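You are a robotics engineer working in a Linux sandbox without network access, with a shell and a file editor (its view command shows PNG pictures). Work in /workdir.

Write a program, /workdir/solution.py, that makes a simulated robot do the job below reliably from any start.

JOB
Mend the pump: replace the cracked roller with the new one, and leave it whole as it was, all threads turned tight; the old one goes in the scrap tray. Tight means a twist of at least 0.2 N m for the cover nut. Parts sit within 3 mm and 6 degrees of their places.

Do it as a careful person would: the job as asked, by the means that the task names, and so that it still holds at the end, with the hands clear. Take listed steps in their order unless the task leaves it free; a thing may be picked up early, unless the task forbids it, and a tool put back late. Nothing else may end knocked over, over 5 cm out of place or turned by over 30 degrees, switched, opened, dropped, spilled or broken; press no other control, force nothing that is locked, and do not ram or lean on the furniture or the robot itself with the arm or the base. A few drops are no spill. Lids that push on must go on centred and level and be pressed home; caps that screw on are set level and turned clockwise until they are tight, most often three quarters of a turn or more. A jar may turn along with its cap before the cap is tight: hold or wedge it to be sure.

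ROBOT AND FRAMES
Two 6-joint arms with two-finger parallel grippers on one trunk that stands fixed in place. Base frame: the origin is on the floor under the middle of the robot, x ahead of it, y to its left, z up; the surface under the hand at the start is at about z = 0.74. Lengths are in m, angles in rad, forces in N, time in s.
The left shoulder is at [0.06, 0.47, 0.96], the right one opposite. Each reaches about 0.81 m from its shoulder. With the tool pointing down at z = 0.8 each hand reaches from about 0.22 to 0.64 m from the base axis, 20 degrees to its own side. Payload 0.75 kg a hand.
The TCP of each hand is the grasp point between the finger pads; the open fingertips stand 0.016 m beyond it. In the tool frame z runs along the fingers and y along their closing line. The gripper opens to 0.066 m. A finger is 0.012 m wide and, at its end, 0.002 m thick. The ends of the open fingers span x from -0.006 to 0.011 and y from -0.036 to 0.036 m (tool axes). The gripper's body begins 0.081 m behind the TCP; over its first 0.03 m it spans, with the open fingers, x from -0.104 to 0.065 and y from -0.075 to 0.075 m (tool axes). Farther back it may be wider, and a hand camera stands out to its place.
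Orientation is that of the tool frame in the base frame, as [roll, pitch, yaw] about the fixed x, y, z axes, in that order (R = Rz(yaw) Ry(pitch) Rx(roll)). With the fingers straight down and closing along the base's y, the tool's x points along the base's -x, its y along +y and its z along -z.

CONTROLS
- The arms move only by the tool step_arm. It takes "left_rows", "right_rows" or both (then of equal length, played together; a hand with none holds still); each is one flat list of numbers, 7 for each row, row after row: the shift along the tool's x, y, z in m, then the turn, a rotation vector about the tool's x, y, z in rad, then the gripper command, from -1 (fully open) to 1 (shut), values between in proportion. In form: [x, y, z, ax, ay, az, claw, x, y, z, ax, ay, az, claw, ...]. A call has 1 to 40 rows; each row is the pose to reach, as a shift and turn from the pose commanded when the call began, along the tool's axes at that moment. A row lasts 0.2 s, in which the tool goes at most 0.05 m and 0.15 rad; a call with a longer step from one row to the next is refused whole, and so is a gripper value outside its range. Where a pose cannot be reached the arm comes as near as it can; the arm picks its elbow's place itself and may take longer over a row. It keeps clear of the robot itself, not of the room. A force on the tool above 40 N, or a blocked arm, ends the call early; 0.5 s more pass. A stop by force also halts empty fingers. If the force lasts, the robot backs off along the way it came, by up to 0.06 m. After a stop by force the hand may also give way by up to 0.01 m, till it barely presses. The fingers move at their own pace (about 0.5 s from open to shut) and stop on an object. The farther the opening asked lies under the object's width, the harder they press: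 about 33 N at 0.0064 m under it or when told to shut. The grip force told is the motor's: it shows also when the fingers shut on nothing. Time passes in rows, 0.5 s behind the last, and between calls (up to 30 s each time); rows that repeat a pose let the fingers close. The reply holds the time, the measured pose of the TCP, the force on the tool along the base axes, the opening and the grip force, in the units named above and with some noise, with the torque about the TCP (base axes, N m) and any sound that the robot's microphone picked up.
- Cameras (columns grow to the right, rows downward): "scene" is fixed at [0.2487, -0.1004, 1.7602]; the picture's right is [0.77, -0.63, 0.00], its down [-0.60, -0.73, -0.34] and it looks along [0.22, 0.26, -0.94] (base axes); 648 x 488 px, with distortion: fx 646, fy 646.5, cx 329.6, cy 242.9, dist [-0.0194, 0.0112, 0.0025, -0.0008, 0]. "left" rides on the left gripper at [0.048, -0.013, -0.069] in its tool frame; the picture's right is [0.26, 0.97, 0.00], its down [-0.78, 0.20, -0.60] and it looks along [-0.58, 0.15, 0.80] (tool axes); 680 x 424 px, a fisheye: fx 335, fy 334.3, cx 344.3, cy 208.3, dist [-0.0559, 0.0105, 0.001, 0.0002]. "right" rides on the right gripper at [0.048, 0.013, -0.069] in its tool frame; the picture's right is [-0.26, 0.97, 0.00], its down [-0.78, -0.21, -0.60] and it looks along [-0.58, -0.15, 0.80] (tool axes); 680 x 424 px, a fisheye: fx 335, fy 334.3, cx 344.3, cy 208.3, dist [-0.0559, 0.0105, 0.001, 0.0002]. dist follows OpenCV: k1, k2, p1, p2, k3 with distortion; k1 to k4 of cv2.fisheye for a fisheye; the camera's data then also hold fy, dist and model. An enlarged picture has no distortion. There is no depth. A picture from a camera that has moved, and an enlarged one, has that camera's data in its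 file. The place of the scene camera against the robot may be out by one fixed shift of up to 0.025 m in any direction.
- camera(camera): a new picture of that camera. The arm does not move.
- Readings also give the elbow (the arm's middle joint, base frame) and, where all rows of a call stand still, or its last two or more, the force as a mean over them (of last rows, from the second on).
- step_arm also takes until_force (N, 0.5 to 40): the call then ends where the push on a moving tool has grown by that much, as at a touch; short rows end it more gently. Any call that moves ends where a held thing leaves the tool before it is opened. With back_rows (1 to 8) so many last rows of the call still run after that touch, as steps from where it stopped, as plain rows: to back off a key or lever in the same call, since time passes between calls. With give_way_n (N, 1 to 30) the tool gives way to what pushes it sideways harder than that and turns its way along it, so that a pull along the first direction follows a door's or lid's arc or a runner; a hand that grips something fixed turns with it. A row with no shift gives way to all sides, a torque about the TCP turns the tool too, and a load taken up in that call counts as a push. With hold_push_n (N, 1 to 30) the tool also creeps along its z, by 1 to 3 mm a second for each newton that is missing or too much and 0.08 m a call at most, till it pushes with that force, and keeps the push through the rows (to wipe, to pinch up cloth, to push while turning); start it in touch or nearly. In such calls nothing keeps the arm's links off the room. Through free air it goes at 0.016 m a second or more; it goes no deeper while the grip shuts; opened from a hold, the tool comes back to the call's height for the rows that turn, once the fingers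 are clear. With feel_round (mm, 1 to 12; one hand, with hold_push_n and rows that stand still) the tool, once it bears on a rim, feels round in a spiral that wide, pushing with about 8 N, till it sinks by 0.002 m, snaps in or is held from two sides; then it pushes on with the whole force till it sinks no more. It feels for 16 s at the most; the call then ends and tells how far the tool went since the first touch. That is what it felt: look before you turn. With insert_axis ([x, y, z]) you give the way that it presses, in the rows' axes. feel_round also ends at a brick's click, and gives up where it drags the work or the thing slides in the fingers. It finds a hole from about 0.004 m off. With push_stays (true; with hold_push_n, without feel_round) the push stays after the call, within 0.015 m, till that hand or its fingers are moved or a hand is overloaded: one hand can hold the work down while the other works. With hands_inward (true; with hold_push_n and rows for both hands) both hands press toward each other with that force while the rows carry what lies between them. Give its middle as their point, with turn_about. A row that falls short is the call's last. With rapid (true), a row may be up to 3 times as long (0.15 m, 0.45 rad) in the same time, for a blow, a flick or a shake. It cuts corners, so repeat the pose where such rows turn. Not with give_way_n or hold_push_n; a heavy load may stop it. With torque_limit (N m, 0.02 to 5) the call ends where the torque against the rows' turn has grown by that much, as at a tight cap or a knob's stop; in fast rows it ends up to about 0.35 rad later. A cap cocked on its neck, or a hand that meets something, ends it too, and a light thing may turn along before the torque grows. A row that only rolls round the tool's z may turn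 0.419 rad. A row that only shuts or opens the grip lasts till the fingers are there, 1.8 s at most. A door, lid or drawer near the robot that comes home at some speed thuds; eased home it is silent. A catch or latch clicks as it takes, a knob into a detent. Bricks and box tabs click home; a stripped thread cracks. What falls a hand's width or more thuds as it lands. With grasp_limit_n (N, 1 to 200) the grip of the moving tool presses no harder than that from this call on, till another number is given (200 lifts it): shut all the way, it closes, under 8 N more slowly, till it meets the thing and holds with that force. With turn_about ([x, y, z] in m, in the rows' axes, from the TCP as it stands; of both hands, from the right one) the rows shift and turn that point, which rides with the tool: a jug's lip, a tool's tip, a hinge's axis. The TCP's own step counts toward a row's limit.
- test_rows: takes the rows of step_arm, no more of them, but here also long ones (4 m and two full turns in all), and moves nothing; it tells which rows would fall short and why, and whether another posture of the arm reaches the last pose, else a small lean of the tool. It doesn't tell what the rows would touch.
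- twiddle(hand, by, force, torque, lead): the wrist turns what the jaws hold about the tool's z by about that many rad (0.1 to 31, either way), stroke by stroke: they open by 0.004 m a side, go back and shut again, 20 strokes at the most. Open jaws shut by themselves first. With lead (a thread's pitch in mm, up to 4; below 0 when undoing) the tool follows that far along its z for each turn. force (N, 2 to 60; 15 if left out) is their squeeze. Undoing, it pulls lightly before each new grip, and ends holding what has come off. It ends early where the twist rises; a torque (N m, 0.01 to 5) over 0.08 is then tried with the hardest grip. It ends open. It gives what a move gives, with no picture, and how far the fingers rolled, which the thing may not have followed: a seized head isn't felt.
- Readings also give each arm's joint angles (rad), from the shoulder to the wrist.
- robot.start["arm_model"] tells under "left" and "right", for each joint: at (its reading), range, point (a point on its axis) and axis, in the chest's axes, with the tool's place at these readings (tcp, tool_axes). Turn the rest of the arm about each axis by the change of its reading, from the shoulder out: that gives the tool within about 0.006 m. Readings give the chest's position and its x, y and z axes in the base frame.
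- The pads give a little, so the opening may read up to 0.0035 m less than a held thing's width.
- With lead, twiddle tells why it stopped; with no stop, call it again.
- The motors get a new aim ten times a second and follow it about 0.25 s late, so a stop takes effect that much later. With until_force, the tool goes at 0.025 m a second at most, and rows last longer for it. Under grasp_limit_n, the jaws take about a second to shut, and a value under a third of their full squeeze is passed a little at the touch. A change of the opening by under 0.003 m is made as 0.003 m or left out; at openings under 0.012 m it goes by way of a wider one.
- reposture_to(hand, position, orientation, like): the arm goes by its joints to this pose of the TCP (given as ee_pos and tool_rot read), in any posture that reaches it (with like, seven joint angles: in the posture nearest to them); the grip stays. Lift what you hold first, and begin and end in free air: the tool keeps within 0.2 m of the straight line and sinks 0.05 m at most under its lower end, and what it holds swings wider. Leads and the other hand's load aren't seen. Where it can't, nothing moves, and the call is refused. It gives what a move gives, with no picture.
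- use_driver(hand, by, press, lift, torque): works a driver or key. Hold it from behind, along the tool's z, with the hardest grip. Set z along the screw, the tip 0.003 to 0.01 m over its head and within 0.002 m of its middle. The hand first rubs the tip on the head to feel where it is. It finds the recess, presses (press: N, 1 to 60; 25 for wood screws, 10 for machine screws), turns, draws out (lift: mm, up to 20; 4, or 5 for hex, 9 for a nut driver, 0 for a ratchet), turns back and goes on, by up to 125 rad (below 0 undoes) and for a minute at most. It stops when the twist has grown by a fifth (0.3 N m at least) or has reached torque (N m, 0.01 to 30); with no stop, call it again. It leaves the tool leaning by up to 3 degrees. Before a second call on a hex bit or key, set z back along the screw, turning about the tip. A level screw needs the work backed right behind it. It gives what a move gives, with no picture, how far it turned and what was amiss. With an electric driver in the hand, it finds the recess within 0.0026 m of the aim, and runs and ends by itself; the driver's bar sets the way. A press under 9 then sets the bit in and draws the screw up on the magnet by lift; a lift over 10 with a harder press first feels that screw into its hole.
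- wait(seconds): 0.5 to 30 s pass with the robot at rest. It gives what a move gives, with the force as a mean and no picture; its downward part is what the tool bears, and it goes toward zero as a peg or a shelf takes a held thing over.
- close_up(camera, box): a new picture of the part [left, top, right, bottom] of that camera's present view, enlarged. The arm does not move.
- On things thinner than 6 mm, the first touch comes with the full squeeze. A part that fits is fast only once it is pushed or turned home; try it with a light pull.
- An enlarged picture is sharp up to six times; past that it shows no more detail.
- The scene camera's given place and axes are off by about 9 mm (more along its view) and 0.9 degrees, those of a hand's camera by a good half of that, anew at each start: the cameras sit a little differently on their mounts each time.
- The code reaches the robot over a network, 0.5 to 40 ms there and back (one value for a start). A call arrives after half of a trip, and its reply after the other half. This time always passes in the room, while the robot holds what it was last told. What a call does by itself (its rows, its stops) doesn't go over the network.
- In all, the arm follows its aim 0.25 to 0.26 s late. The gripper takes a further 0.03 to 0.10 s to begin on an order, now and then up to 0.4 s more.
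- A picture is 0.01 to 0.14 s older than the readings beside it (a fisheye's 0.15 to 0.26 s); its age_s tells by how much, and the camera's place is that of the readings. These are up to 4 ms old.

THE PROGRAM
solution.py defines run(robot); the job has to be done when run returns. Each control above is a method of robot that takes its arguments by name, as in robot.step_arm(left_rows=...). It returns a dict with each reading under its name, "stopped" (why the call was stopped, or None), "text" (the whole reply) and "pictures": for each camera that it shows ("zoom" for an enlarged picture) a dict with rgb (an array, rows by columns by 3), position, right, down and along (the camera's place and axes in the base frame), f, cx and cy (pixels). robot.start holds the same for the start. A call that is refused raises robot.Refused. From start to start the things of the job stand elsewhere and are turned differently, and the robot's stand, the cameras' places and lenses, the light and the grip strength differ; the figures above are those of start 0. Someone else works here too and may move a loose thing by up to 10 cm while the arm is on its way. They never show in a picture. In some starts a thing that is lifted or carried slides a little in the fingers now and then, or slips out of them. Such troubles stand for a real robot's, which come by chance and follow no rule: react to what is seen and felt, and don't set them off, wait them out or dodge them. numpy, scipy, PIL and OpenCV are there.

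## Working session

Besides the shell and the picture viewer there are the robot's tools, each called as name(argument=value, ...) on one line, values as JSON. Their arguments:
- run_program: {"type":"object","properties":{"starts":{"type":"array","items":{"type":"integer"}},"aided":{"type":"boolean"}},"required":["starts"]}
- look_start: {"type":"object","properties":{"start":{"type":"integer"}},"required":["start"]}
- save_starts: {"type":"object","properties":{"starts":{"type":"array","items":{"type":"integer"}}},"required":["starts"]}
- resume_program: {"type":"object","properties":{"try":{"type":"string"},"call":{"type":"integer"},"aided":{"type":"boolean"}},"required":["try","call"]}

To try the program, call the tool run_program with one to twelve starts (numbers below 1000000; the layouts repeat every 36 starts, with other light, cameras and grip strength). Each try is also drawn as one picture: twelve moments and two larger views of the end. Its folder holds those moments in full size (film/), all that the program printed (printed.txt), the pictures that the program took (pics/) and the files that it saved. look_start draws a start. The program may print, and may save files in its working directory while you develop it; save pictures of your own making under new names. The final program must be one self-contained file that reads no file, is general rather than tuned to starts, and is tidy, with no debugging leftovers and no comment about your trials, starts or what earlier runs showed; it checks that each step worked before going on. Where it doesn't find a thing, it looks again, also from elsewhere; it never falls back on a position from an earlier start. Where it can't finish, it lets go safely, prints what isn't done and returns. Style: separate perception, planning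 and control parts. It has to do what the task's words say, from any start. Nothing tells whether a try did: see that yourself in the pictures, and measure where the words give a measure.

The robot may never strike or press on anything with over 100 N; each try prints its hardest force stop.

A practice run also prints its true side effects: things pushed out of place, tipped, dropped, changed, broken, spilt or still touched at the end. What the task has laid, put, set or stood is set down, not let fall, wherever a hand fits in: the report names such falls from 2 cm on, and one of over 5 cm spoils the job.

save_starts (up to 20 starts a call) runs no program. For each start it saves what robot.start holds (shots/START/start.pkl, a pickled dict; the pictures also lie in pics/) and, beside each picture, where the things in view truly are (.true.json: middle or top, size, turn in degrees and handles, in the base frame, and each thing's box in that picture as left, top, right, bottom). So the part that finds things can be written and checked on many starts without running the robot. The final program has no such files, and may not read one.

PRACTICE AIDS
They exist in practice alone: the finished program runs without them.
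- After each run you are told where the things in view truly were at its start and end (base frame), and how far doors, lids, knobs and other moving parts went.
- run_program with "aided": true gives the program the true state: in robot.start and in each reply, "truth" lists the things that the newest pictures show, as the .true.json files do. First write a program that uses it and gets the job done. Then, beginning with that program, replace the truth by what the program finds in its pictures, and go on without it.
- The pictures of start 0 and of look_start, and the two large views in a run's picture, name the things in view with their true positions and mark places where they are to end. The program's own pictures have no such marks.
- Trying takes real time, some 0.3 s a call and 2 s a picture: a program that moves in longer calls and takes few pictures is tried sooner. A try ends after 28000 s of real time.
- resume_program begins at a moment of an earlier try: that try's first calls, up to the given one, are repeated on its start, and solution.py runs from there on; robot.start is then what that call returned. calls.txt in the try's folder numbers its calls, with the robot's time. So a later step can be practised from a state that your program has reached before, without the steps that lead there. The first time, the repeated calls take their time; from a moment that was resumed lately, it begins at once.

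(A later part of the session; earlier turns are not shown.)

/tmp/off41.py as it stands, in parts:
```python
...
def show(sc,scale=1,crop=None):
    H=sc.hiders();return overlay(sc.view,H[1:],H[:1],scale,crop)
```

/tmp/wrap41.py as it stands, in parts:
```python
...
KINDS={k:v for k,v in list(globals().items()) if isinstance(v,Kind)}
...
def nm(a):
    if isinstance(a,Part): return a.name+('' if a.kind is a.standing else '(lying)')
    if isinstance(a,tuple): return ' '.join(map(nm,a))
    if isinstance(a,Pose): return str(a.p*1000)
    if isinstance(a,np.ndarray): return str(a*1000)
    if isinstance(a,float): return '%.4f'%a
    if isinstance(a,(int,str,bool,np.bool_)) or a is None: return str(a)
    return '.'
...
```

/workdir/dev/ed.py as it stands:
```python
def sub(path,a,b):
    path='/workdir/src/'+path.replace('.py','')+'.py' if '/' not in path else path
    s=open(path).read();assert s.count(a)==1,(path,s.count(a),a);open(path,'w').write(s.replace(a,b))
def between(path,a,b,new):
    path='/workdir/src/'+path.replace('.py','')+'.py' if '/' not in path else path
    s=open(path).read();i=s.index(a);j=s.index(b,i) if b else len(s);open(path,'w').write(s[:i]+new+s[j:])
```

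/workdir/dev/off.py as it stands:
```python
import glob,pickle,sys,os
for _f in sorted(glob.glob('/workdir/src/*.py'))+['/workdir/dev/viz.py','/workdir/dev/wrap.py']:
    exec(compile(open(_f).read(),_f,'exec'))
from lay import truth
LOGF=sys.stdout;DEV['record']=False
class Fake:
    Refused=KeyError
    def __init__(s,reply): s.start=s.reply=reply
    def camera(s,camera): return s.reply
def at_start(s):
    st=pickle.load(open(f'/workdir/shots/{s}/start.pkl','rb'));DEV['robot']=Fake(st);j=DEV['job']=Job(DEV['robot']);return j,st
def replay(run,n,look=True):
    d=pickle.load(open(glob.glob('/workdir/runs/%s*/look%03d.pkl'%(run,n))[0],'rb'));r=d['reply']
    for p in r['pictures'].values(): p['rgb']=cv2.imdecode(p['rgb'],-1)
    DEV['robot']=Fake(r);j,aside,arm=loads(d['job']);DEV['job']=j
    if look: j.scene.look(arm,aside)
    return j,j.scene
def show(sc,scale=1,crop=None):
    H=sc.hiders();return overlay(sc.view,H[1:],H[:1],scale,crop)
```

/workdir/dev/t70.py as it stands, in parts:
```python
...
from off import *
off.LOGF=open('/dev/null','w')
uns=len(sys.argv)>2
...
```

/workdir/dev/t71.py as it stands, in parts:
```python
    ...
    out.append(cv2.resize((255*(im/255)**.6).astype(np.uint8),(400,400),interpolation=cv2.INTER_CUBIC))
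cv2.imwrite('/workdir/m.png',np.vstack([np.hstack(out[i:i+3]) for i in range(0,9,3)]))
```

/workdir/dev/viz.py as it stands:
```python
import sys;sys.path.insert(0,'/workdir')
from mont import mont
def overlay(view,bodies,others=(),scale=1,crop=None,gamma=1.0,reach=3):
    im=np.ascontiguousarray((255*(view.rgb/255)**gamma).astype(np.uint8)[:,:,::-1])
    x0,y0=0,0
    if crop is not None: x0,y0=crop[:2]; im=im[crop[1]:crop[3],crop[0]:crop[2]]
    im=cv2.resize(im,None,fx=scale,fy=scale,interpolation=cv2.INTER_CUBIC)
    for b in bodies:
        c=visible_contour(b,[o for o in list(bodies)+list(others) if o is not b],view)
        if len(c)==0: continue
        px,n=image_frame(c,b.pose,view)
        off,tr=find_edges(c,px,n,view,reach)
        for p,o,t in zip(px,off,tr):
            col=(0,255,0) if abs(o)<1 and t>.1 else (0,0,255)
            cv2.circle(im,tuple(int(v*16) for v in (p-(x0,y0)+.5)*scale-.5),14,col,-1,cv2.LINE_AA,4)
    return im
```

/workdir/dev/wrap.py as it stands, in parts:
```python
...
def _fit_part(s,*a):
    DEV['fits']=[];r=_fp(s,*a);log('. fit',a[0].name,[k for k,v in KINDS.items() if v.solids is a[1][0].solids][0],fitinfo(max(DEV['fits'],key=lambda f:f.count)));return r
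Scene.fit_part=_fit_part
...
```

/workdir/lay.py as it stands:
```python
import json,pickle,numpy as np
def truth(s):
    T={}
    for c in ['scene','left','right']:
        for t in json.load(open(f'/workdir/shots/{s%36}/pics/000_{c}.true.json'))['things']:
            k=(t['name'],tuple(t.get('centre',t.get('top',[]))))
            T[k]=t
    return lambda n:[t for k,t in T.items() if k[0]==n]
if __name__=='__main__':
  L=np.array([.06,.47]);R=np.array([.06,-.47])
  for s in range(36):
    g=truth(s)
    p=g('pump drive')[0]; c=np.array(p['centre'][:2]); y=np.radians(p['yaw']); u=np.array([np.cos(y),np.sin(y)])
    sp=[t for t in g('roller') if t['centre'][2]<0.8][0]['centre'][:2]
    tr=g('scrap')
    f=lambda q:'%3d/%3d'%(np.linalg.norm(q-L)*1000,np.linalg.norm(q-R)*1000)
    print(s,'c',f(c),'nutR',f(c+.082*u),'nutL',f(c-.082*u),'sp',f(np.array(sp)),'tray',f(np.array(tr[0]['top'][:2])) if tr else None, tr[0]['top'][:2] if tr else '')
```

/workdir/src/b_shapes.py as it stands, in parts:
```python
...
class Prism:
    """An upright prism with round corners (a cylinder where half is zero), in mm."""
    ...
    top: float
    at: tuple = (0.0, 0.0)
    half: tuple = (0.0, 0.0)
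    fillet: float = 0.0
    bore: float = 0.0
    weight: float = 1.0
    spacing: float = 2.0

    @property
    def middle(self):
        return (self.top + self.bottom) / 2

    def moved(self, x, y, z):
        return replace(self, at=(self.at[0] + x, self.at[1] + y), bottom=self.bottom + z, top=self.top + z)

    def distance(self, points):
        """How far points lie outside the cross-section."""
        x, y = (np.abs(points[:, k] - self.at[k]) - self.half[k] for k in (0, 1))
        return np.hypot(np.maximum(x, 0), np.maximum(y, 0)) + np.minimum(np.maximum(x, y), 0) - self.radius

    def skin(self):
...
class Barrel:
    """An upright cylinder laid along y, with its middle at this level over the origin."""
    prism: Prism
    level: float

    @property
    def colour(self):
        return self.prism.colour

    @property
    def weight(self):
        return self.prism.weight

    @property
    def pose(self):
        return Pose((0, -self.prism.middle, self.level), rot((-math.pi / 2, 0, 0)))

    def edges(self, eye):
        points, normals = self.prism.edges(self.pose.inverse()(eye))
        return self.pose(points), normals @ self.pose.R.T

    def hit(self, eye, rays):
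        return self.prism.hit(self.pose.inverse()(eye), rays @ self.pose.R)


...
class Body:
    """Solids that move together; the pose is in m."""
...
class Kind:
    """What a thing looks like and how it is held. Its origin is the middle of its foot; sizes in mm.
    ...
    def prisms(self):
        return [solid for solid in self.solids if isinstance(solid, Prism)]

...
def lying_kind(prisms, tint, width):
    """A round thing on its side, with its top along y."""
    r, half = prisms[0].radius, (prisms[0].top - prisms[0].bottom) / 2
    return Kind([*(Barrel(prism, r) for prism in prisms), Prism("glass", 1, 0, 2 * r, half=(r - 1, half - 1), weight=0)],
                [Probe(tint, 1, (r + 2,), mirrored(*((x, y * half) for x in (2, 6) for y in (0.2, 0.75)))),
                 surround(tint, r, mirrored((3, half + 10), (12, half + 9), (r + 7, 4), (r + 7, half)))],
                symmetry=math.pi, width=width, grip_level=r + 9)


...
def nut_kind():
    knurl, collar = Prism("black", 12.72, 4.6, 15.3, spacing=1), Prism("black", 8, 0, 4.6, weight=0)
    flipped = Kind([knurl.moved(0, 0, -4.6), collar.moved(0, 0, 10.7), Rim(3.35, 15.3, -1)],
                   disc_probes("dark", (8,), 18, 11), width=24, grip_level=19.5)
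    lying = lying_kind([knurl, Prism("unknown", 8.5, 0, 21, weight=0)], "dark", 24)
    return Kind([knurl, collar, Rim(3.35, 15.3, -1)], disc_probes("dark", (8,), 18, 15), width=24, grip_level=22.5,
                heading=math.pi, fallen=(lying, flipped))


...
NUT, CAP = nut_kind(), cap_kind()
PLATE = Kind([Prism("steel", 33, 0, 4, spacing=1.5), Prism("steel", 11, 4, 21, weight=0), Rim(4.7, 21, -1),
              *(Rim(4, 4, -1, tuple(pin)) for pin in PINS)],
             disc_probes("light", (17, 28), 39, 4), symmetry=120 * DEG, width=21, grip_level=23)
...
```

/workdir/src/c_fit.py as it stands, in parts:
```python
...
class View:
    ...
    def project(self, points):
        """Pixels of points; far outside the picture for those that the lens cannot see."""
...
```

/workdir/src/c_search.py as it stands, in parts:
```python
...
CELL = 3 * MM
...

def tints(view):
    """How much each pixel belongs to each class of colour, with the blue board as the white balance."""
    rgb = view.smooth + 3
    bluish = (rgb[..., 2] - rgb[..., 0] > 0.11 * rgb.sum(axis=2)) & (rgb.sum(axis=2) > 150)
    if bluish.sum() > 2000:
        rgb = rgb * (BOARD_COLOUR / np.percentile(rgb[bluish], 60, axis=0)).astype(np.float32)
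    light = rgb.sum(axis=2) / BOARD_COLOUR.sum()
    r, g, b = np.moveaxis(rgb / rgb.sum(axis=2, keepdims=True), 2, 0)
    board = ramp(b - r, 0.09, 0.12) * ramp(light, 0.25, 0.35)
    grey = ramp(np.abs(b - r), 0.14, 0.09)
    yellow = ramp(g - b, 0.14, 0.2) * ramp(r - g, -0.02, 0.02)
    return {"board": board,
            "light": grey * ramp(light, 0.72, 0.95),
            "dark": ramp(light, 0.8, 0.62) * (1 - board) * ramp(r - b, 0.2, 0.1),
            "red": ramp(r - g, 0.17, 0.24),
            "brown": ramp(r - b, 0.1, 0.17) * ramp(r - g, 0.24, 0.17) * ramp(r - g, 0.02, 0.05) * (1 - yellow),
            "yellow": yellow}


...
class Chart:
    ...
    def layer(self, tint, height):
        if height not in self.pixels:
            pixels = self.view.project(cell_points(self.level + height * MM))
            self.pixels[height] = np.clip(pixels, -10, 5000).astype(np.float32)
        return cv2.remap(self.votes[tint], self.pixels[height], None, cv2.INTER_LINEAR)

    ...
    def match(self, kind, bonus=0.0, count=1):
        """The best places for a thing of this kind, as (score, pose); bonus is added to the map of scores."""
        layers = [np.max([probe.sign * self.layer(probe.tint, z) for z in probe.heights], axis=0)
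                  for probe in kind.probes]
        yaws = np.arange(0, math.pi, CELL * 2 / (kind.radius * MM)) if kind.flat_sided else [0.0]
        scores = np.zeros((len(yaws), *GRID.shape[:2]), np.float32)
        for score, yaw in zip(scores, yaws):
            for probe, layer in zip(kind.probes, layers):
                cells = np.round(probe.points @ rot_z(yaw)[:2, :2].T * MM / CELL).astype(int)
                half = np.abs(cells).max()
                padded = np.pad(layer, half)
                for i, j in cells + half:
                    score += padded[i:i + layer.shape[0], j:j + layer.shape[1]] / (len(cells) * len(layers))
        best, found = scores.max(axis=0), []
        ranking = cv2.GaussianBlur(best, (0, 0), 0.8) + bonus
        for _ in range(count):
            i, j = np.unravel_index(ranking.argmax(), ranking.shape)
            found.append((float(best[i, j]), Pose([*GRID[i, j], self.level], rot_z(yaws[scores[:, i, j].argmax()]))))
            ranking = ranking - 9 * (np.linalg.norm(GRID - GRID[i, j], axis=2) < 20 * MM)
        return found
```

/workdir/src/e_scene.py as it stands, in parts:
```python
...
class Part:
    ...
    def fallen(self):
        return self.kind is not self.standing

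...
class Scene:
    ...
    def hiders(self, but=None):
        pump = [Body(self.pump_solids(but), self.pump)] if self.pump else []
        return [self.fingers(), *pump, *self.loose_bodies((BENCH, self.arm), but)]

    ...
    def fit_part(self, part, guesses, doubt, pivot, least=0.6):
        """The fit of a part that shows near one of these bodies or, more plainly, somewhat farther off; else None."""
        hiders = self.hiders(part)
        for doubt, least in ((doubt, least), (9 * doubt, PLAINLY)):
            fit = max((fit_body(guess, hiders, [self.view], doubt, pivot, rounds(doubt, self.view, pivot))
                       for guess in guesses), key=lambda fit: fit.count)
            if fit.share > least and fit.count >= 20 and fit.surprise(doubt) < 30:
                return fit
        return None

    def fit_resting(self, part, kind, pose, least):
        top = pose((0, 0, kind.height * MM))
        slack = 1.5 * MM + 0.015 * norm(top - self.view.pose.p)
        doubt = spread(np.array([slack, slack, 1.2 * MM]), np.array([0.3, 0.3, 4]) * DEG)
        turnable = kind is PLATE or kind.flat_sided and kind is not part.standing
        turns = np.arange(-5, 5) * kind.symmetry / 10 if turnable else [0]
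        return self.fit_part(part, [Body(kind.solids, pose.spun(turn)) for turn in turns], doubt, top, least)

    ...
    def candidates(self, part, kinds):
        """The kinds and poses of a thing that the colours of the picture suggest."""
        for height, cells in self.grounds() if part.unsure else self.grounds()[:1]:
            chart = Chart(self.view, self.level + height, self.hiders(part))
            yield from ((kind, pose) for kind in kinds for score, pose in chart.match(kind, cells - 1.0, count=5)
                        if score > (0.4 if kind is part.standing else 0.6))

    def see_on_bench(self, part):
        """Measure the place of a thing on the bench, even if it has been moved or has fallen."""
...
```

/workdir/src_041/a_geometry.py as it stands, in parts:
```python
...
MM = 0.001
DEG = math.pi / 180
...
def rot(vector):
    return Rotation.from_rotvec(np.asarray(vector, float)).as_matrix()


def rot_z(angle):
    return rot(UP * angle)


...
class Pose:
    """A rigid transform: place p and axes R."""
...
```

```bash
cd /workdir/dev && grep -n "# look" ../runs/044_start114/log.txt | sed -n 5,14p | cut -c1-60; cat > t75.py <<'E'
import off,re
from off import *
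out=[]
for n in (5,7,8,10,11):
    j,sc=replay('044',n);p=sc.nuts[0]
    T=Pose((.455,.377,sc.level),rot_z(0));k=NUT.fallen[0]
    p.bearer=None;p.unsure=True
    print(n,[(nm(q),int(q.yaw/DEG),NUT.fallen.index(kk) if kk in NUT.fallen else '-') for kk,q in sc.candidates(p,p.attitudes)])
    f=sc.fit_resting(p,k,T,.3);print(f.pose.p*1000,f.pose.yaw/DEG)
    c=np.clip(sc.view.project(f.pose((0,0,.01))).astype(int),50,(630,374))
    out.append(overlay(sc.view,[Body(k.solids,f.pose)],sc.hiders(p),4,crop=(c[0]-50,c[1]-50,c[0]+50,c[1]+50),gamma=.7))
out.append(0*out[0])
cv2.imwrite('/workdir/m.png',np.vstack([np.hstack(out[i:i+3]) for i in range(0,6,3)]))
E
python3 t75.py | cut -c1-250 | grep -v stopped
```

```text
32:  # look 5 False 4 0.23/19 m-58 d[  1.4 -11.8  -0.3] [ 0.
38: # look 6 True 1 0.97/462 m451 d[ 0.5 -0.9 -0.2] [-0.  -0
42: # look 7 True 1 0.98/412 m398 d[-0.4 -0.7  0.1] [ 0.  -0
48: # look 8 False 2 1.00/58 m58 d[ 0.8  0.6 -0.1] [ 0.  -0.
53: # look 9 True 1 0.97/435 m420 d[-0.2 -0.1 -0.2] [-0.  0.
57: # look 10 True 1 0.95/325 m305 d[ 0.8 -0.7 -0.3] [ 0.  -
62: # look 11 True 1 1.00/60 m60 d[ 0.3  0.8 -0.1] [ 0. -0. 
67: # look 12 True 1 0.98/354 m343 d[-0.8  0.9  0.1] [ 0.  -
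74: # look 13 True 1 0.98/90 m88 d[ 0.7  0.2 -0.1] [ 0. -0. 
79: # look 14 False 2 1.00/39 m39 d[-0.4  0.   0. ] [0.  0. Traceback (most recent call last):
  File "/workdir/dev/t75.py", line 5, in <module>
    j,sc=replay('044',n);p=sc.nuts[0]
         ~~~~~~^^^^^^^^^
  File "/workdir/dev/off.py", line 15, in replay
    DEV['robot']=Fake(r);j,aside,arm=loads(d['job']);DEV['job']=j
                                     ~~~~~^^^^^^^^^^
  File "/workdir/dev/wrap.py", line 29, in loads
    o=Un(io.BytesIO(b)).load()
  File "/workdir/dev/wrap.py", line 19, in persistent_load
    def persistent_load(s,k): return {'robot':DEV.get('robot'),'none':None,'reply':{'time_s':0}}.get(k) if k in('robot','none','reply') else KINDS.get(k) or globals()[k]
                                                                                                                                                             ~~~~~~~~~^^^
KeyError: 'fake14'
```

View /workdir/m.png

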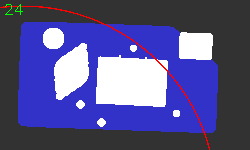

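```bash
cd /workdir/dev && sed -i "s/^out=\[\]/out=[];KINDS['fake14']=NUT/" t75.py && python3 t75.py | cut -c1-250 | grep -v stopped
```

```text
# look 1 False 4 0.23/19 m-58 d[  1.4 -11.8  -0.3] [ 0. -0.  8.]
5 [('[456.  372.  749.3]', 0, '-'), ('[453.  378.  749.3]', 76, 0), ('[450.  384.  749.3]', 0, 1), ('[594.  492.  739.3]', 0, '-'), ('[579.  492.  739.3]', 101, 0), ('[534.  489.  739.3]', 178, 0)]
. fit left cover nut NUT.lying 1.00/84 m84 d[-0.7 -2.8  0.1] [-0.  -0.  -1.6]
[454.3 374.2 749.5] 16.449985990376934
# look 2 True 1 0.98/412 m398 d[-0.4 -0.7  0.1] [ 0.  -0.  -0.1]
7 [('[456.  375.  749.5]', 0, '-'), ('[456.  375.  749.5]', 0, 0), ('[456.  375.  749.5]', 0, 1), ('[ 429.  -183.   739.5]', 0, '-')]
. fit left cover nut NUT.lying 1.00/61 m61 d[-0.1 -3.   0.1] [ 0.   0.  -1.2]
[454.9 374.  749.6] 16.80359266431634
# look 3 False 2 1.00/58 m58 d[ 0.8  0.6 -0.1] [ 0.  -0.  -0.1]
8 [('[456.  375.  749.5]', 0, '-'), ('[456.  375.  749.5]', 0, 0), ('[456.  375.  749.5]', 0, 1)]
. fit left cover nut NUT.lying 0.78/47 m34 d[ 0.8 -2.8  0.3] [0.  0.  0.2]
[455.8 374.2 749.8] 18.230709220416475
# look 4 True 1 0.95/325 m305 d[ 0.8 -0.7 -0.3] [ 0.  -0.   0.1]
10 [('[456.  375.  749.4]', 0, '-'), ('[456.  375.  749.4]', 0, 0), ('[459.  375.  749.4]', 0, 1)]
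. fit left cover nut NUT.lying 1.00/60 m60 d[ 0.7 -3.8 -0. ] [ 0.   0.  -0.2]
[455.7 373.2 749.4] 17.84764261052594
# look 5 True 1 1.00/60 m60 d[ 0.3  0.8 -0.1] [ 0. -0. -0.]
11 [('[456.  375.  749.4]', 0, '-'), ('[456.  375.  749.4]', 0, 0), ('[456.  375.  749.4]', 0, 1)]
. fit left cover nut NUT.lying 0.80/48 m6 d[ 0.3  2.6 -0.1] [ 0.   0.  -3.7]
[455.3 379.6 749.3] -75.73052415073839
```

View /workdir/m.png

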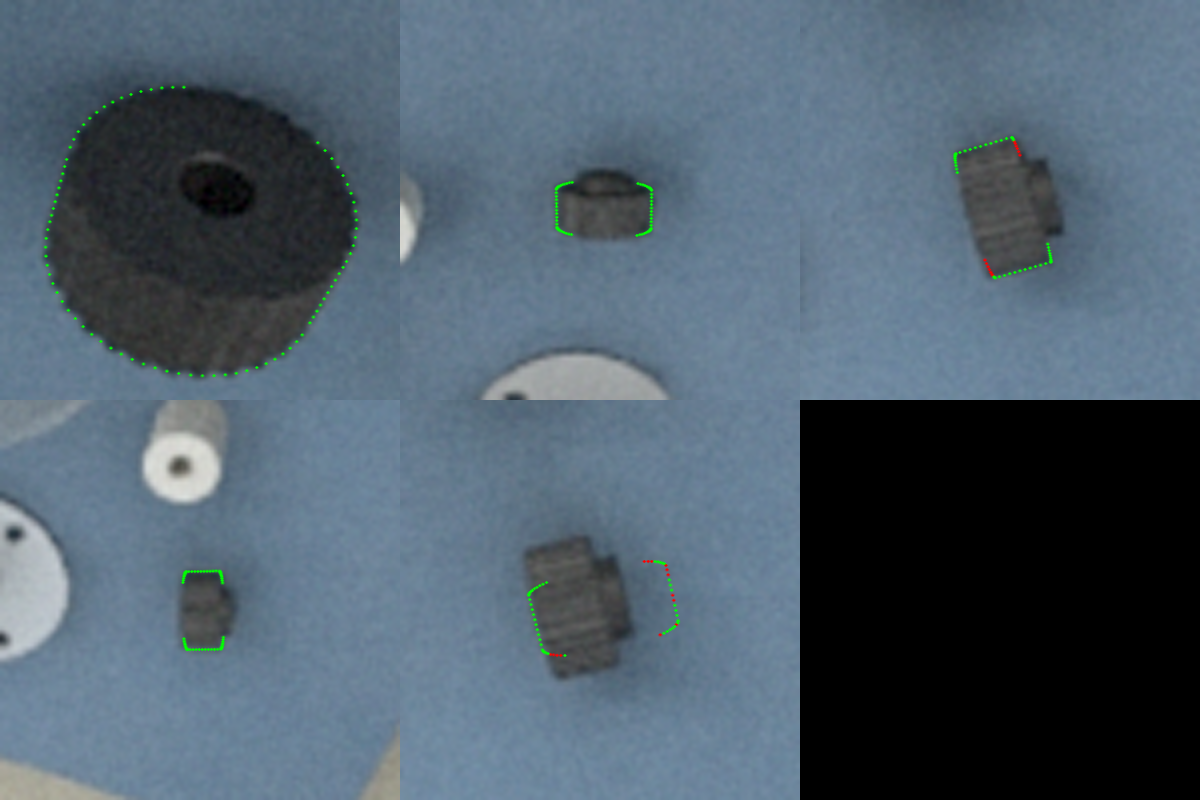

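```bash
cd /workdir/dev && python3 - <<'E'
from ed import *
sub('b_shapes','''    """An upright cylinder laid along y, with its middle at this level over the origin."""
    prism: Prism
    level: float
''','''    """An upright cylinder, moved by pose (in mm)."""
    prism: Prism
    pose: Pose
''')
sub('b_shapes','''    @property
    def pose(self):
        return Pose((0, -self.prism.middle, self.level), rot((-math.pi / 2, 0, 0)))

''','')
sub('b_shapes','''    """A round thing on its side, with its top along y."""
    r, half = prisms[0].radius, (prisms[0].top - prisms[0].bottom) / 2
    return Kind([*(Barrel(prism, r) for prism in prisms), Prism("glass", 1, 0, 2 * r, half=(r - 1, half - 1), weight=0)],
''','''    """A round thing that lies on the first of its prisms, along y."""
    r, half = prisms[0].radius, (prisms[0].top - prisms[0].bottom) / 2
    laid = Pose((0, -prisms[0].middle, r), rot((-math.pi / 2, 0, 0)))
    return Kind([Prism("glass", 1, 0, 2 * r, half=(r - 1, half - 1), weight=0), *(Barrel(p, laid) for p in prisms)],
''')
sub('b_shapes','''lying_kind([knurl, Prism("unknown", 8.5, 0, 21, weight=0)], "dark", 24)''','''lying_kind([knurl, replace(collar, weight=1, spacing=1)], "dark", 24)''')
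sub('e_scene','key=lambda fit: fit.count)','key=lambda fit: fit.merit)')
sub('e_scene','''        turns = np.arange(-5, 5) * kind.symmetry / 10 if turnable else [0]
''','''        turns = np.arange(0, 120 if kind is PLATE else 360, 12) * DEG if turnable else [0]
''')
sub('c_search','''                padded = np.pad(layer, half)
                for i, j in cells + half:
                    score += padded[i:i + layer.shape[0], j:j + layer.shape[1]] / (len(cells) * len(layers))
''','''                padded = np.pad(layer, half)
                vote = sum(padded[i:i + layer.shape[0], j:j + layer.shape[1]] for i, j in cells + half) / len(cells)
                score += vote / len(layers) - (probe is kind.probes[0]) * (vote < 0.1)
''')
sub('c_search','''        """The best places for a thing of this kind, as (score, pose); bonus is added to the map of scores."""
''','''        """The best places for a thing of this kind, as (score, pose); bonus is added to the map of scores.

        The tint of its first probe has to show.
        """
''')
E
sed -i "s/max(DEV\['fits'\],key=lambda f:f.count)/max(DEV['fits'],key=lambda f:(f.count>0,f.merit))/g" wrap.py
sed -i "s/^for n in (5,7,8,10,11)/for n in (5,7,8,10,11,12)/; s/^out.append(0\*out\[0\])//; s/    f=sc.fit_resting/    t0=time.time();sc.see_on_bench(p);print('cpu',time.time()-t0);f=sc.fit_resting/" t75.py; python3 t75.py | cut -c1-200 | grep -v "stopped"
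```

```text
# look 1 False 4 0.23/19 m-58 d[  1.4 -11.8  -0.3] [ 0. -0.  8.]
5 [('[456.  372.  749.3]', 0, '-'), ('[576.  468.  749.3]', 0, '-'), ('[453.  378.  749.3]', 76, 0), ('[582.  474.  749.3]', 0, 0), ('[561.  471.  749.3]', 127, 0), ('[450.  384.  749.3]', 0, 1), ('[5
 . fit left cover nut NUT 0.70/82 m30 d[-1.9  3.3  2.1] [0.  0.2 0. ]
 . fit left cover nut NUT 0.55/53 m-1 d[4.6 3.9 6.1] [ 0.   0.1 -0. ]
 . fit left cover nut NUT.lying 0.99/107 m106 d[ 1.4 -3.9  0.2] [-0.  -0.  -0.1]
 . fit left cover nut NUT.lying 0.61/39 m6 d[ 9.7 11.6  3.3] [ 0. -0.  5.]
 . fit left cover nut NUT.lying 0.68/46 m9 d[14.3  9.9  2.3] [ 0.  -0.   2.7]
 . fit left cover nut NUT.flipped 0.65/65 m15 d[ 3.6 -7.1  4.9] [ 0.1  0.1 -0. ]
 . fit left cover nut NUT.flipped 0.55/44 m-5 d[ 1.2 12.7  4.4] [-0.  -0.1  0. ]
 . fit left cover nut NUT 0.45/42 m-40 d[2.1 1.7 0.1] [-0.  0.  0.]
 . fit left cover nut NUT 0.63/74 m20 d[  6.6 -16.   10.2] [ 0.2  0.2 -0. ]
 . fit left cover nut NUT 0.62/73 m20 d[-2.4  1.9 10.3] [0.2 0.2 0. ]
 . fit left cover nut NUT.lying 0.63/41 m6 d[ 4.9 17.2  3.3] [0.  0.1 1.5]
 . fit left cover nut NUT.lying 0.39/18 m-10 d[10.  25.4  4.2] [-0.   0.1 -9.8]
 . fit left cover nut NUT.flipped 0.66/67 m18 d[  9.5 -21.8  14.5] [ 0.1  0.1 -0. ]
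 . fit left cover nut NUT.flipped 0.67/68 m19 d[ 0.5 -3.9 14.6] [ 0.1  0.1 -0. ]
 . fit left cover nut NUT.flipped 0.75/69 m25 d[ 7.6 20.  -1.5] [-0.2 -0.1  0. ]
= see_on_bench left cover nut(lying)? -> True cpu 12.4 
cpu 12.388771295547485
. fit left cover nut NUT.lying 0.99/107 m106 d[-0.6 -3.   0.2] [-0.  -0.   3.7]
[454.4 374.  749.6] 15.717869109383646
# look 2 True 1 0.98/412 m398 d[-0.4 -0.7  0.1] [ 0.  -0.  -0.1]
7 [('[456.  375.  749.5]', 0, '-'), ('[747.  507.  749.5]', 0, '-'), ('[696.  -45.  749.5]', 0, '-'), ('[690.  546.  749.5]', 0, '-'), ('[ 432.  -276.   749.5]', 0, '-'), ('[456.  375.  749.5]', 0, 0)
 . fit left cover nut NUT 0.53/57 m-5 d[-0.5 -3.6  0.5] [-0.  0. -0.]
 . fit left cover nut NUT 0.29/35 m-47 d[ 8.  -0.8  0.1] [-0. -0.  0.]
 . fit left cover nut NUT 0.57/56 m1 d[ -0.7 -20.2   0. ] [-0.   0.1  0. ]
 . fit left cover nut NUT 0.43/55 m-11 d[8.6 3.9 0.9] [-0. -0.  0.]
 . fit left cover nut NUT 0.77/74 m32 d[ 0.1 -8.8  0.2] [-0. -0. -0.]
 . fit left cover nut NUT.lying 0.99/107 m106 d[-1.  -1.4  0.1] [0.  0.  2.9]
 . fit left cover nut NUT.lying 0.64/68 m16 d[-1.5 -6.9 -0. ] [-0.   0.  -0.6]
 . fit left cover nut NUT.lying 0.69/74 m34 d[ 1.1 -4.9 -0.4] [ 0.  -0.  -2.6]
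 . fit left cover nut NUT.lying 0.69/74 m33 d[ 4.2 15.8 -0.6] [ 0.  -0.  -2.5]
 . fit left cover nut NUT.lying 0.64/68 m20 d[ 4.4  1.3 -0.1] [  0.1  -0.  -13.1]
 . fit left cover nut NUT.flipped 0.54/59 m0 d[-0.  -4.6  0.1] [-0.  0. -0.]
 . fit left cover nut NUT.flipped 0.35/39 m-44 d[9.8 1.6 0.1] [-0. -0.  0.]
 . fit left cover nut NUT.flipped 0.62/62 m14 d[ 6.4 -8.   0.1] [-0.  0.  0.]
 . fit left cover nut NUT 0.59/59 m2 d[-0.7 -2.8  0.1] [ 0. -0. -0.]
 . fit left cover nut NUT 0.48/57 m-9 d[1.7 0.8 0. ] [ 0.  0. -0.]
 . fit left cover nut NUT 0.41/46 m-31 d[11.1  0.6  1.1] [ 0. -0. -0.]
 . fit left cover nut NUT 0.57/53 m0 d[ 6.3 -0.3  0.1] [-0.  0.  0.]
 . fit left cover nut NUT 0.52/63 m3 d[-11.    1.8  -0.3] [ 0. -0.  0.]
 . fit left cover nut NUT.lying 0.63/58 m18 d[1.6 4.1 0. ] [ 0.  -0.   0.6]
 . fit left cover nut NUT.lying 0.66/67 m25 d[ 5.2 -1.   0.9] [-0.  -0.  -4.4]
 . fit left cover nut NUT.lying 0.59/61 m10 d[9.9 0.  0.4] [-0.   0.1 13.1]
 . fit left cover nut NUT.lying 0.68/73 m19 d[ 0.5  5.4 -1.3] [-0.1 -0.1 16.8]
 . fit left cover nut NUT.lying 0.63/66 m27 d[ 7.5  6.3 -0.5] [-0.  -0.   0.6]
 . fit left cover nut NUT.flipped 0.48/48 m-5 d[ 7.1 -8.   0.6] [-0.  0. -0.]
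 . fit left cover nut NUT.flipped 0.45/55 m-6 d[ 2.5 -0.1 -0. ] [-0. -0.  0.]
 . fit left cover nut NUT.flipped 0.34/37 m-48 d[11.9  0.9  0.7] [ 0.1  0.  -0. ]
 . fit left cover nut NUT.flipped 0.52/48 m-10 d[9.9 1.7 0.2] [-0. -0.  0.]
 . fit left cover nut NUT 0.86/58 m30 d[ 2.8 12.8 -0.2] [ 0. -0.  0.]
= see_on_bench left cover nut(lying)? -> True cpu 29.9 
cpu 30.070847272872925
. fit left cover nut NUT.lying 0.99/107 m106 d[ 0.1 -3.4  0.1] [0.  0.  2.8]
[455.  373.6 749.5] -165.16700991143188
# look 3 False 2 1.00/58 m58 d[ 0.8  0.6 -0.1] [ 0.  -0.  -0.1]
8 [('[456.  375.  749.5]', 0, '-'), ('[750.  189.  749.5]', 0, '-'), ('[582.  555.  749.5]', 0, '-'), ('[456.  375.  749.5]', 0, 0), ('[750.  186.  749.5]', 25, 0), ('[579.  555.  749.5]', 178, 0), ('
 . fit left cover nut NUT 0.76/86 m19 d[ 0.9 -2.8 -0.3] [-0. -0.  0.]
 . fit left cover nut NUT 0.52/53 m-10 d[ 7.  -6.4  0.3] [ 0. -0.  0.]
 . fit left cover nut NUT 0.68/43 m1 d[11.8  5.4  0.3] [ 0.   0.1 -0. ]
 . fit left cover nut NUT.lying 0.91/102 m92 d[-0.1 -1.   0.4] [ 0.1  0.  -6. ]
 . fit left cover nut NUT.lying 0.70/72 m31 d[16.4 -8.1 -1.3] [ -0.1  -0.  -19.9]
 . fit left cover nut NUT.lying 0.78/49 m26 d[12.   1.4  0.3] [ 0.  -0.  -0.6]
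 . fit left cover nut NUT.lying 0.75/47 m14 d[ 2.8 13.   0.4] [ 0.   0.  -0.6]
 . fit left cover nut NUT.flipped 0.69/77 m5 d[ 1.8 -2.9 -0. ] [-0.  0.  0.]
 . fit left cover nut NUT.flipped 0.52/50 m-6 d[10.4 -7.1 -0.1] [-0.   0.1  0. ]
 . fit left cover nut NUT 0.51/53 m-22 d[ 3.7  6.  -1.3] [-0.   0.1  0. ]
 . fit left cover nut NUT 0.42/44 m-23 d[0.9 1.1 0. ] [-0. -0. -0.]
 . fit left cover nut NUT 0.82/9 m2 d[  8.3 -11.7   0.6] [-0.  0.  0.]
 . fit left cover nut NUT 0.51/51 m-5 d[-19.2   1.6  -2.1] [-0.  0. -0.]
 . fit left cover nut NUT 0.54/54 m-16 d[3.1 3.  0.1] [-0.  0. -0.]
 . fit left cover nut NUT.lying 0.66/63 m11 d[ 4.7 -9.3  0.1] [-0.  -0.   0.3]
 . fit left cover nut NUT.lying 0.60/63 m5 d[2.9 9.5 2.9] [-0.  -0.1  5.9]
 . fit left cover nut NUT.lying 0.77/33 m21 d[ 6.5 -3.4  0.3] [-0.  -0.   1.2]
 . fit left cover nut NUT.lying 0.61/66 m-14 d[-2.1  0.7  0.4] [ 0.   0.  11.8]
 . fit left cover nut NUT.lying 0.63/64 m16 d[3.5 8.8 2.6] [ -0.    0.1 -15.2]
 . fit left cover nut NUT.flipped 0.41/40 m-23 d[ 9.3 16.1  0.9] [-0. -0.  0.]
 . fit left cover nut NUT.flipped 0.45/42 m-18 d[ 9.8 17.6  0.1] [-0. -0. -0.]
 . fit left cover nut NUT.flipped 0.55/12 m0 d[  6.7 -11.    0.5] [-0. -0.  0.]
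 . fit left cover nut NUT 0.69/78 m5 d[ 2.7 -2.9  0.4] [-0.  0. -0.]
 . fit left cover nut NUT 0.54/55 m-1 d[14.3 -7.6 -0.2] [-0.   0.1 -0. ]
 . fit left cover nut NUT 0.65/42 m-1 d[9.6 6.6 0.3] [0. 0. 0.]
 . fit left cover nut NUT.lying 0.94/105 m98 d[ 0.4 -1.4  7.9] [1.1 0.3 4.7]
 . fit left cover nut NUT.lying 0.73/76 m36 d[18.3 -7.3  0.4] [-0.  -0.   1.7]
 . fit left cover nut NUT.lying 0.77/41 m28 d[ 9.4 -1.1  0.1] [ 0.  -0.   1.5]
 . fit left cover nut NUT.flipped 0.69/77 m5 d[-0.  -2.9  3.8] [-0.1  0.1  0. ]
 . fit left cover nut NUT.flipped 0.64/59 m13 d[19.3 -8.4 -0.2] [-0.   0.1 -0. ]
= see_on_bench left cover nut(lying)?@-10 -> True cpu 26.9 
cpu 27.061479091644287
. fit left cover nut NUT.lying 0.89/100 m88 d[ 0.9 -3.   0.4] [ 0.1  0.  -5.9]
[455.9 374.  749.9] -161.86854222324394
# look 4 True 1 0.95/325 m305 d[ 0.8 -0.7 -0.3] [ 0.  -0.   0.1]
10 [('[456.  375.  749.4]', 0, '-'), ('[705.  612.  749.4]', 0, '-'), ('[708.  555.  749.4]', 0, '-'), ('[639.  528.  749.4]', 0, '-'), ('[582.  555.  749.4]', 0, '-'), ('[456.  375.  749.4]', 0, 0), 
 . fit left cover nut NUT 0.73/83 m29 d[ 2.  -3.8 -0.1] [0. 0. 0.]
 . fit left cover nut NUT 0.70/71 m30 d[-1.3  2.5  0.1] [ 0. -0. -0.]
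 . fit left cover nut NUT 0.62/66 m18 d[11.   4.1  0.7] [0. 0. 0.]
 . fit left cover nut NUT 0.62/64 m9 d[21.   9.   0.4] [-0.  0.  0.]
 . fit left cover nut NUT 0.48/53 m-20 d[10.   5.1  0.4] [ 0. -0. -0.]
 . fit left cover nut NUT.lying 0.95/105 m99 d[ 0.1 -2.2 -0. ] [ 0.   0.  -4.9]
 . fit left cover nut NUT.lying 0.75/77 m32 d[12.8  5.   0.3] [ 0.  -0.  -0.5]
 . fit left cover nut NUT.lying 0.65/69 m24 d[-9.5  0.4 -1. ] [ 0.1 -0.  15.8]
 . fit left cover nut NUT.lying 0.73/70 m41 d[-2.4 -1.2  0.1] [-0.  0. -8.]
 . fit left cover nut NUT.lying 0.73/79 m40 d[18.1  2.9  0.4] [-0.  -0.   0.5]
 . fit left cover nut NUT.flipped 0.71/77 m18 d[ 2.2 -3.4 -0.1] [0. 0. 0.]
 . fit left cover nut NUT 0.52/53 m0 d[13.6  3.   0.4] [ 0.  0. -0.]
 . fit left cover nut NUT 0.90/81 m61 d[4.  3.6 0.3] [ 0. -0. -0.]
 . fit left cover nut NUT 0.49/51 m-13 d[ 1.  -3.3 -0. ] [-0.  0.  0.]
 . fit left cover nut NUT 0.61/64 m19 d[11.7 11.   0.4] [ 0. -0.  0.]
 . fit left cover nut NUT 0.68/66 m28 d[18.1 -3.   0.4] [ 0. -0. -0.]
 . fit left cover nut NUT.lying 0.70/72 m20 d[7.9 0.3 1.4] [-0.   0.  -6.1]
 . fit left cover nut NUT.lying 0.64/72 m12 d[-2.4 -0.2  0.1] [  0.1   0.  -12.9]
 . fit left cover nut NUT.lying 0.77/82 m58 d[-3.3  1.3  0. ] [0.  0.  0.3]
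 . fit left cover nut NUT.lying 0.68/70 m35 d[0.9 8.7 1. ] [0.  0.  7.3]
 . fit left cover nut NUT.lying 0.62/64 m24 d[-16.9  -6.7  -0.4] [ 0.   0.  -3.8]
 . fit left cover nut NUT.flipped 0.56/54 m-3 d[15.7  4.4  0.5] [-0.  0.  0.]
 . fit left cover nut NUT.flipped 0.95/91 m81 d[1.9 1.4 0.3] [ 0. -0. -0.]
 . fit left cover nut NUT.flipped 0.66/67 m21 d[15.   7.5 -0.5] [ 0.1  0.  -0. ]
 . fit left cover nut NUT.flipped 0.61/64 m21 d[11.7 11.4  0.4] [ 0. -0.  0.]
 . fit left cover nut NUT 0.73/81 m28 d[ 2.8 -2.9 -0.1] [0. 0. 0.]
 . fit left cover nut NUT 0.74/74 m34 d[2.6 3.3 0.1] [ 0. -0.  0.]
 . fit left cover nut NUT 0.64/67 m21 d[12.6  3.2  0.3] [0. 0. 0.]
 . fit left cover nut NUT.lying 0.95/105 m99 d[ 0.6 -1.6  0. ] [ 0.   0.  -3.9]
 . fit left cover nut NUT.lying 0.75/76 m25 d[12.5  5.3  0.3] [ 0.  -0.  -1.3]
 . fit left cover nut NUT.flipped 0.67/72 m19 d[ 2.8 -2.5 -0. ] [0. 0. 0.]
= see_on_bench left cover nut(lying)? -> True cpu 27.0 
cpu 27.192577600479126
. fit left cover nut NUT.lying 0.95/105 m99 d[ 1.1 -4.2  0. ] [ 0.  0. -5.]
[456.1 372.9 749.4] -160.95507439670467
# look 5 True 1 1.00/60 m60 d[ 0.3  0.8 -0.1] [ 0. -0. -0.]
11 [('[453.  375.  749.4]', 0, '-'), ('[750.  186.  749.4]', 0, '-'), ('[456.  375.  749.4]', 0, 0), ('[750.  186.  749.4]', 25, 0), ('[456.  375.  749.4]', 0, 1), ('[756.  183.  749.4]', 0, 1), ('[53
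 . fit left cover nut NUT 0.69/80 m16 d[ 3.9 -3.2 -0.2] [-0. -0.  0.]
 . fit left cover nut NUT 0.66/67 m12 d[ 8.  -4.6  0.3] [-0. -0. -0.]
 . fit left cover nut NUT.lying 0.88/99 m86 d[-0.6 -1.3  0.7] [ 0.1  0.  13.9]
 . fit left cover nut NUT.lying 0.77/81 m23 d[14.5 -8.   0.5] [-0. -0.  0.]
 . fit left cover nut NUT.flipped 0.66/74 m7 d[ 1.7 -3.2 -0.4] [-0.1 -0.  -0. ]
 . fit left cover nut NUT.flipped 0.59/54 m-4 d[ 9.1 -5.1  0.3] [-0. -0.  0.]
 . fit left cover nut NUT 0.41/42 m-26 d[ 2.1  1.2 -1.1] [ 0.  -0.1 -0. ]
 . fit left cover nut NUT 0.61/41 m-3 d[6.7 1.2 0.2] [-0. -0. -0.]
 . fit left cover nut NUT 0.57/58 m3 d[-23.1   6.6  -2.2] [-0. -0.  0.]
 . fit left cover nut NUT 0.50/53 m-20 d[ 2.7 -4.9  0.3] [-0.  0.  0.]
 . fit left cover nut NUT 0.61/63 m-24 d[-0.3  3.8 -0.2] [-0. -0.  0.]
 . fit left cover nut NUT.lying 0.62/66 m-6 d[10.4 -9.2 -1.4] [ 0.  -0.   7.8]
 . fit left cover nut NUT.lying 0.78/52 m36 d[ 8.2 11.4  0.7] [ 0.  -0.   2.7]
 . fit left cover nut NUT.lying 0.70/57 m28 d[ 8.7 10.3  0. ] [ -0.    0.1 -15. ]
 . fit left cover nut NUT.lying 0.77/86 m6 d[4.5 2.6 0.2] [ -0.1  -0.1 -19.1]
 . fit left cover nut NUT.flipped 0.41/23 m-11 d[14.2 15.2  1.1] [-0. -0.  0.]
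 . fit left cover nut NUT.flipped 0.48/38 m-9 d[ 9.8 15.2  0.8] [-0. -0. -0.]
 . fit left cover nut NUT.flipped 0.67/69 m-23 d[ 1.   3.1 -0.8] [ 0. -0.  0.]
 . fit left cover nut NUT 0.68/77 m9 d[ 2.3 -3.1  2.2] [-0.1  0.1  0. ]
 . fit left cover nut NUT 0.70/70 m17 d[11.3 -6.3  0.4] [-0. -0.  0.]
 . fit left cover nut NUT.lying 0.88/99 m86 d[ 0.3 -1.5  7.8] [  0.9   0.6 -31.3]
 . fit left cover nut NUT.lying 0.77/79 m25 d[19.7 -9.3  0.7] [-0.  -0.  -0.4]
 . fit left cover nut NUT.flipped 0.66/74 m5 d[ 0.  -3.   2.7] [-0.1  0.1 -0. ]
 . fit left cover nut NUT.flipped 0.60/54 m0 d[17.4 -8.1 -0.2] [-0.1  0.1  0. ]
= see_on_bench left cover nut(lying)? -> True cpu 20.9 
cpu 21.19350004196167
. fit left cover nut NUT.lying 0.88/99 m86 d[ 0.7 -3.3  0.5] [ 0.1  0.  -7.1]
[455.7 373.7 750. ] -163.12776106772486
# look 6 True 1 0.98/354 m343 d[-0.8  0.9  0.1] [ 0.  -0.   0.1]
12 [('[201.   72.  749.1]', 0, '-'), ('[486.  186.  824.1]', 0, '-'), ('[ 693.  -249.   824.1]', 0, '-'), ('[744.  153.  824.1]', 0, '-'), ('[642.   21.  824.1]', 0, '-'), ('[ 435.  -132.   824.1]', 0
 . fit left cover nut NUT 1.00/20 m20 d[55.6 -0.1 -0.7] [ 0. -0.  0.]
 . fit left cover nut NUT 0.54/62 m-3 d[2.3 0.7 0.6] [ 0.  -0.1  0. ]
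 . fit left cover nut NUT 0.47/48 m-26 d[  6.8 -10.6   0.4] [ 0.  0. -0.]
 . fit left cover nut NUT 0.43/52 m-29 d[4.3 0.7 1.3] [-0.1 -0.1 -0. ]
 . fit left cover nut NUT 0.53/44 m0 d[ 7.8 -4.   0.2] [ 0. -0.  0.]
 . fit left cover nut NUT 0.51/53 m-7 d[ 1.1 -9.1  0.5] [-0. -0. -0.]
 . fit left cover nut NUT.lying 0.70/64 m25 d[2.3 1.2 0.6] [-0.  -0.  -9.4]
 . fit left cover nut NUT.lying 0.61/45 m13 d[5.7 0.5 0.1] [ 0.  -0.   0.6]
 . fit left cover nut NUT.lying 0.65/72 m15 d[-0.8  2.1 -0.1] [-0.1  0.  10.9]
 . fit left cover nut NUT.lying 0.51/54 m-1 d[  9.9 -18.3   0.4] [-0.  0. -1.]
 . fit left cover nut NUT.lying 0.64/72 m9 d[  2.5 -13.1   0.3] [-0. -0. -2.]
 . fit left cover nut NUT.flipped 0.45/50 m-21 d[-2.5  2.3 -0.1] [ 0. -0.  0.]
 . fit left cover nut NUT 0.67/74 m3 d[ 2.  -8.3  0.1] [ 0. -0. -0.]
 . fit left cover nut NUT 0.53/10 m1 d[56.3 10.4 -0.8] [ 0. -0.  0.]
= see_on_bench left cover nut(lying)? -> False cpu 13.7 
cpu 13.761216163635254
. fit left cover nut NUT.lying 0.00/0 m0 d[0. 0. 0.] [0. 0. 0.]Traceback (most recent call last):
  File "/workdir/dev/t75.py", line 9, in <module>
    t0=time.time();sc.see_on_bench(p);print('cpu',time.time()-t0);f=sc.fit_resting(p,k,T,.3);print(f.pose.p*1000,f.pose.yaw/DEG)
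                                                                                                   ^^^^^^
AttributeError: 'NoneType' object has no attribute 'pose'
```

View /workdir/m.png

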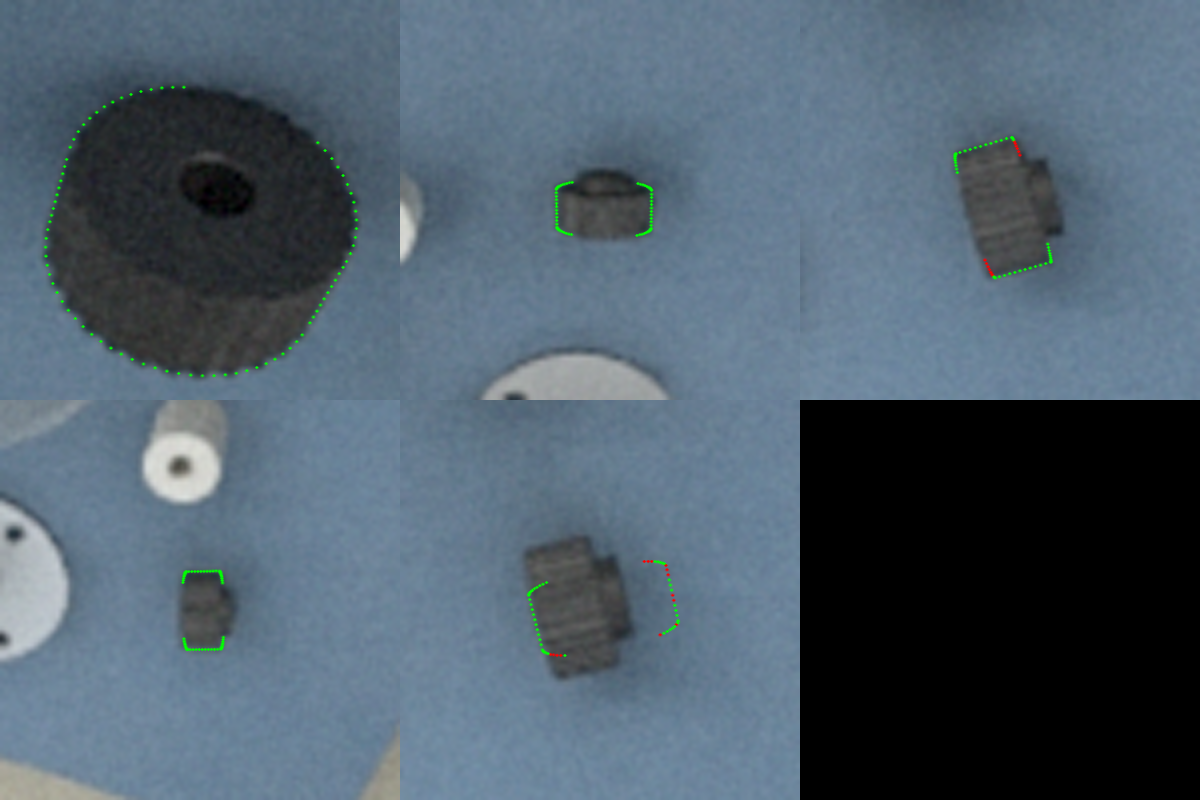

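```bash
cd /workdir/dev && python3 - <<'E'
from ed import *
between('c_search','''        for score, yaw in zip(scores, yaws):''','''        best, found =''','''        for score, yaw in zip(scores, yaws):
            own, *others = (mean_over(layer, probe.points @ rot_z(yaw)[:2, :2].T * MM)
                            for probe, layer in zip(kind.probes, layers))
            score[:] = np.minimum((own + sum(others)) / len(layers), own > 0.1)
''')
sub('c_search','''def tints(view):''','''def mean_over(layer, offsets):
    """For each cell of the grid, the mean of a layer at these offsets from it."""
    cells = np.round(offsets / CELL).astype(int)
    half, (rows, columns) = np.abs(cells).max(), layer.shape
    padded = np.pad(layer, half)
    return sum(padded[i:i + rows, j:j + columns] for i, j in cells + half) / len(cells)


def tints(view):''')
E
cat > t75.py <<'E'
import off,re
from off import *
KINDS['fake14']=KINDS['fake15']=NUT;off.LOGF=open('/dev/null','w')
for n in range(5,14):
    j,sc=replay('044',n);p=sc.nuts[0]
    p.bearer=None;p.unsure=True;t0=time.time()
    r=sc.see_on_bench(p);print(n,r,nm(p),nm(p.pose),'%d'%(p.pose.yaw/DEG),'cpu %.0f'%(time.time()-t0))
E
python3 t75.py; (timeout 500 python3 t70.py '041_*' > /tmp/a.txt 2>&1 &) ; timeout 500 python3 t70.py '037_*' > /tmp/b.txt 2>&1; sleep 5; cat /tmp/a.txt /tmp/b.txt
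```

```text
5 True left cover nut(lying)? [454.4 374.1 749.5] 16 cpu 7
6 False left cover nut(lying)? [454.3 374.3 749.4] 16 cpu 2
7 True left cover nut(lying)? [455.  373.6 749.5] -165 cpu 2
8 True left cover nut(lying)? [455.9 374.  749.9] -161 cpu 2
9 False left cover nut(lying)? [454.9 374.  749.6] 16 cpu 3
10 True left cover nut(lying)? [456.1 372.8 749.4] -160 cpu 2
11 True left cover nut(lying)? [455.4 373.7 750.1] -166 cpu 2
12 False left cover nut(lying)? [455.7 373.2 749.4] 17 cpu 1
13 False left cover nut? [489.5 161.9 749.1] 0 cpu 0
041_start147 23 worst 0.1 [] 13s max 0.7
041_start148 22 worst 0.2 [] 13s max 0.7
041_start151 24 worst 0.2 [] 14s max 0.7
041_start153 23 worst 0.2 [] 14s max 0.7
041_start154 23 worst 0.3 [] 13s max 1.7
041_start156 35 worst 0.1 [] 17s max 0.6
041_start157 22 worst 0.2 [] 11s max 0.7
041_start159 32 worst 0.9 [] 15s max 0.7
041_start160 23 worst 0.2 [] 14s max 0.7
041_start161 6 worst 0.1 [] 3s max 0.5
041_start164 26 worst 0.1 [] 15s max 0.7
041_start165 25 worst 0.2 [] 14s max 0.7
037_start114 23 worst 0.2 [] 12s max 0.7
037_start116 34 worst 0.3 [] 24s max 2.1
037_start119 23 worst 0.1 [] 12s max 0.7
037_start120 63 worst 0.1 [(35, 'cover', 'True', False), (101, 'cover', 'True', False), (105, 'cover', 'True', False), (109, 'cover', 'True', False)] 33s max 0.7
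037_start126 36 worst 0.1 [(3, 'scrap tray', 'True', False)] 17s max 0.7
037_start132 26 worst 0.1 [] 14s max 0.7
037_start134 23 worst 0.2 [] 12s max 0.7
037_start136 28 worst 0.2 [] 16s max 0.7
037_start137 32 worst 0.1 [] 16s max 0.7
037_start143 41 worst 0.1 [] 23s max 0.7
037_start50 26 worst 0.1 [] 14s max 0.7
037_start51 31 worst 0.5 [] 14s max 0.7
```

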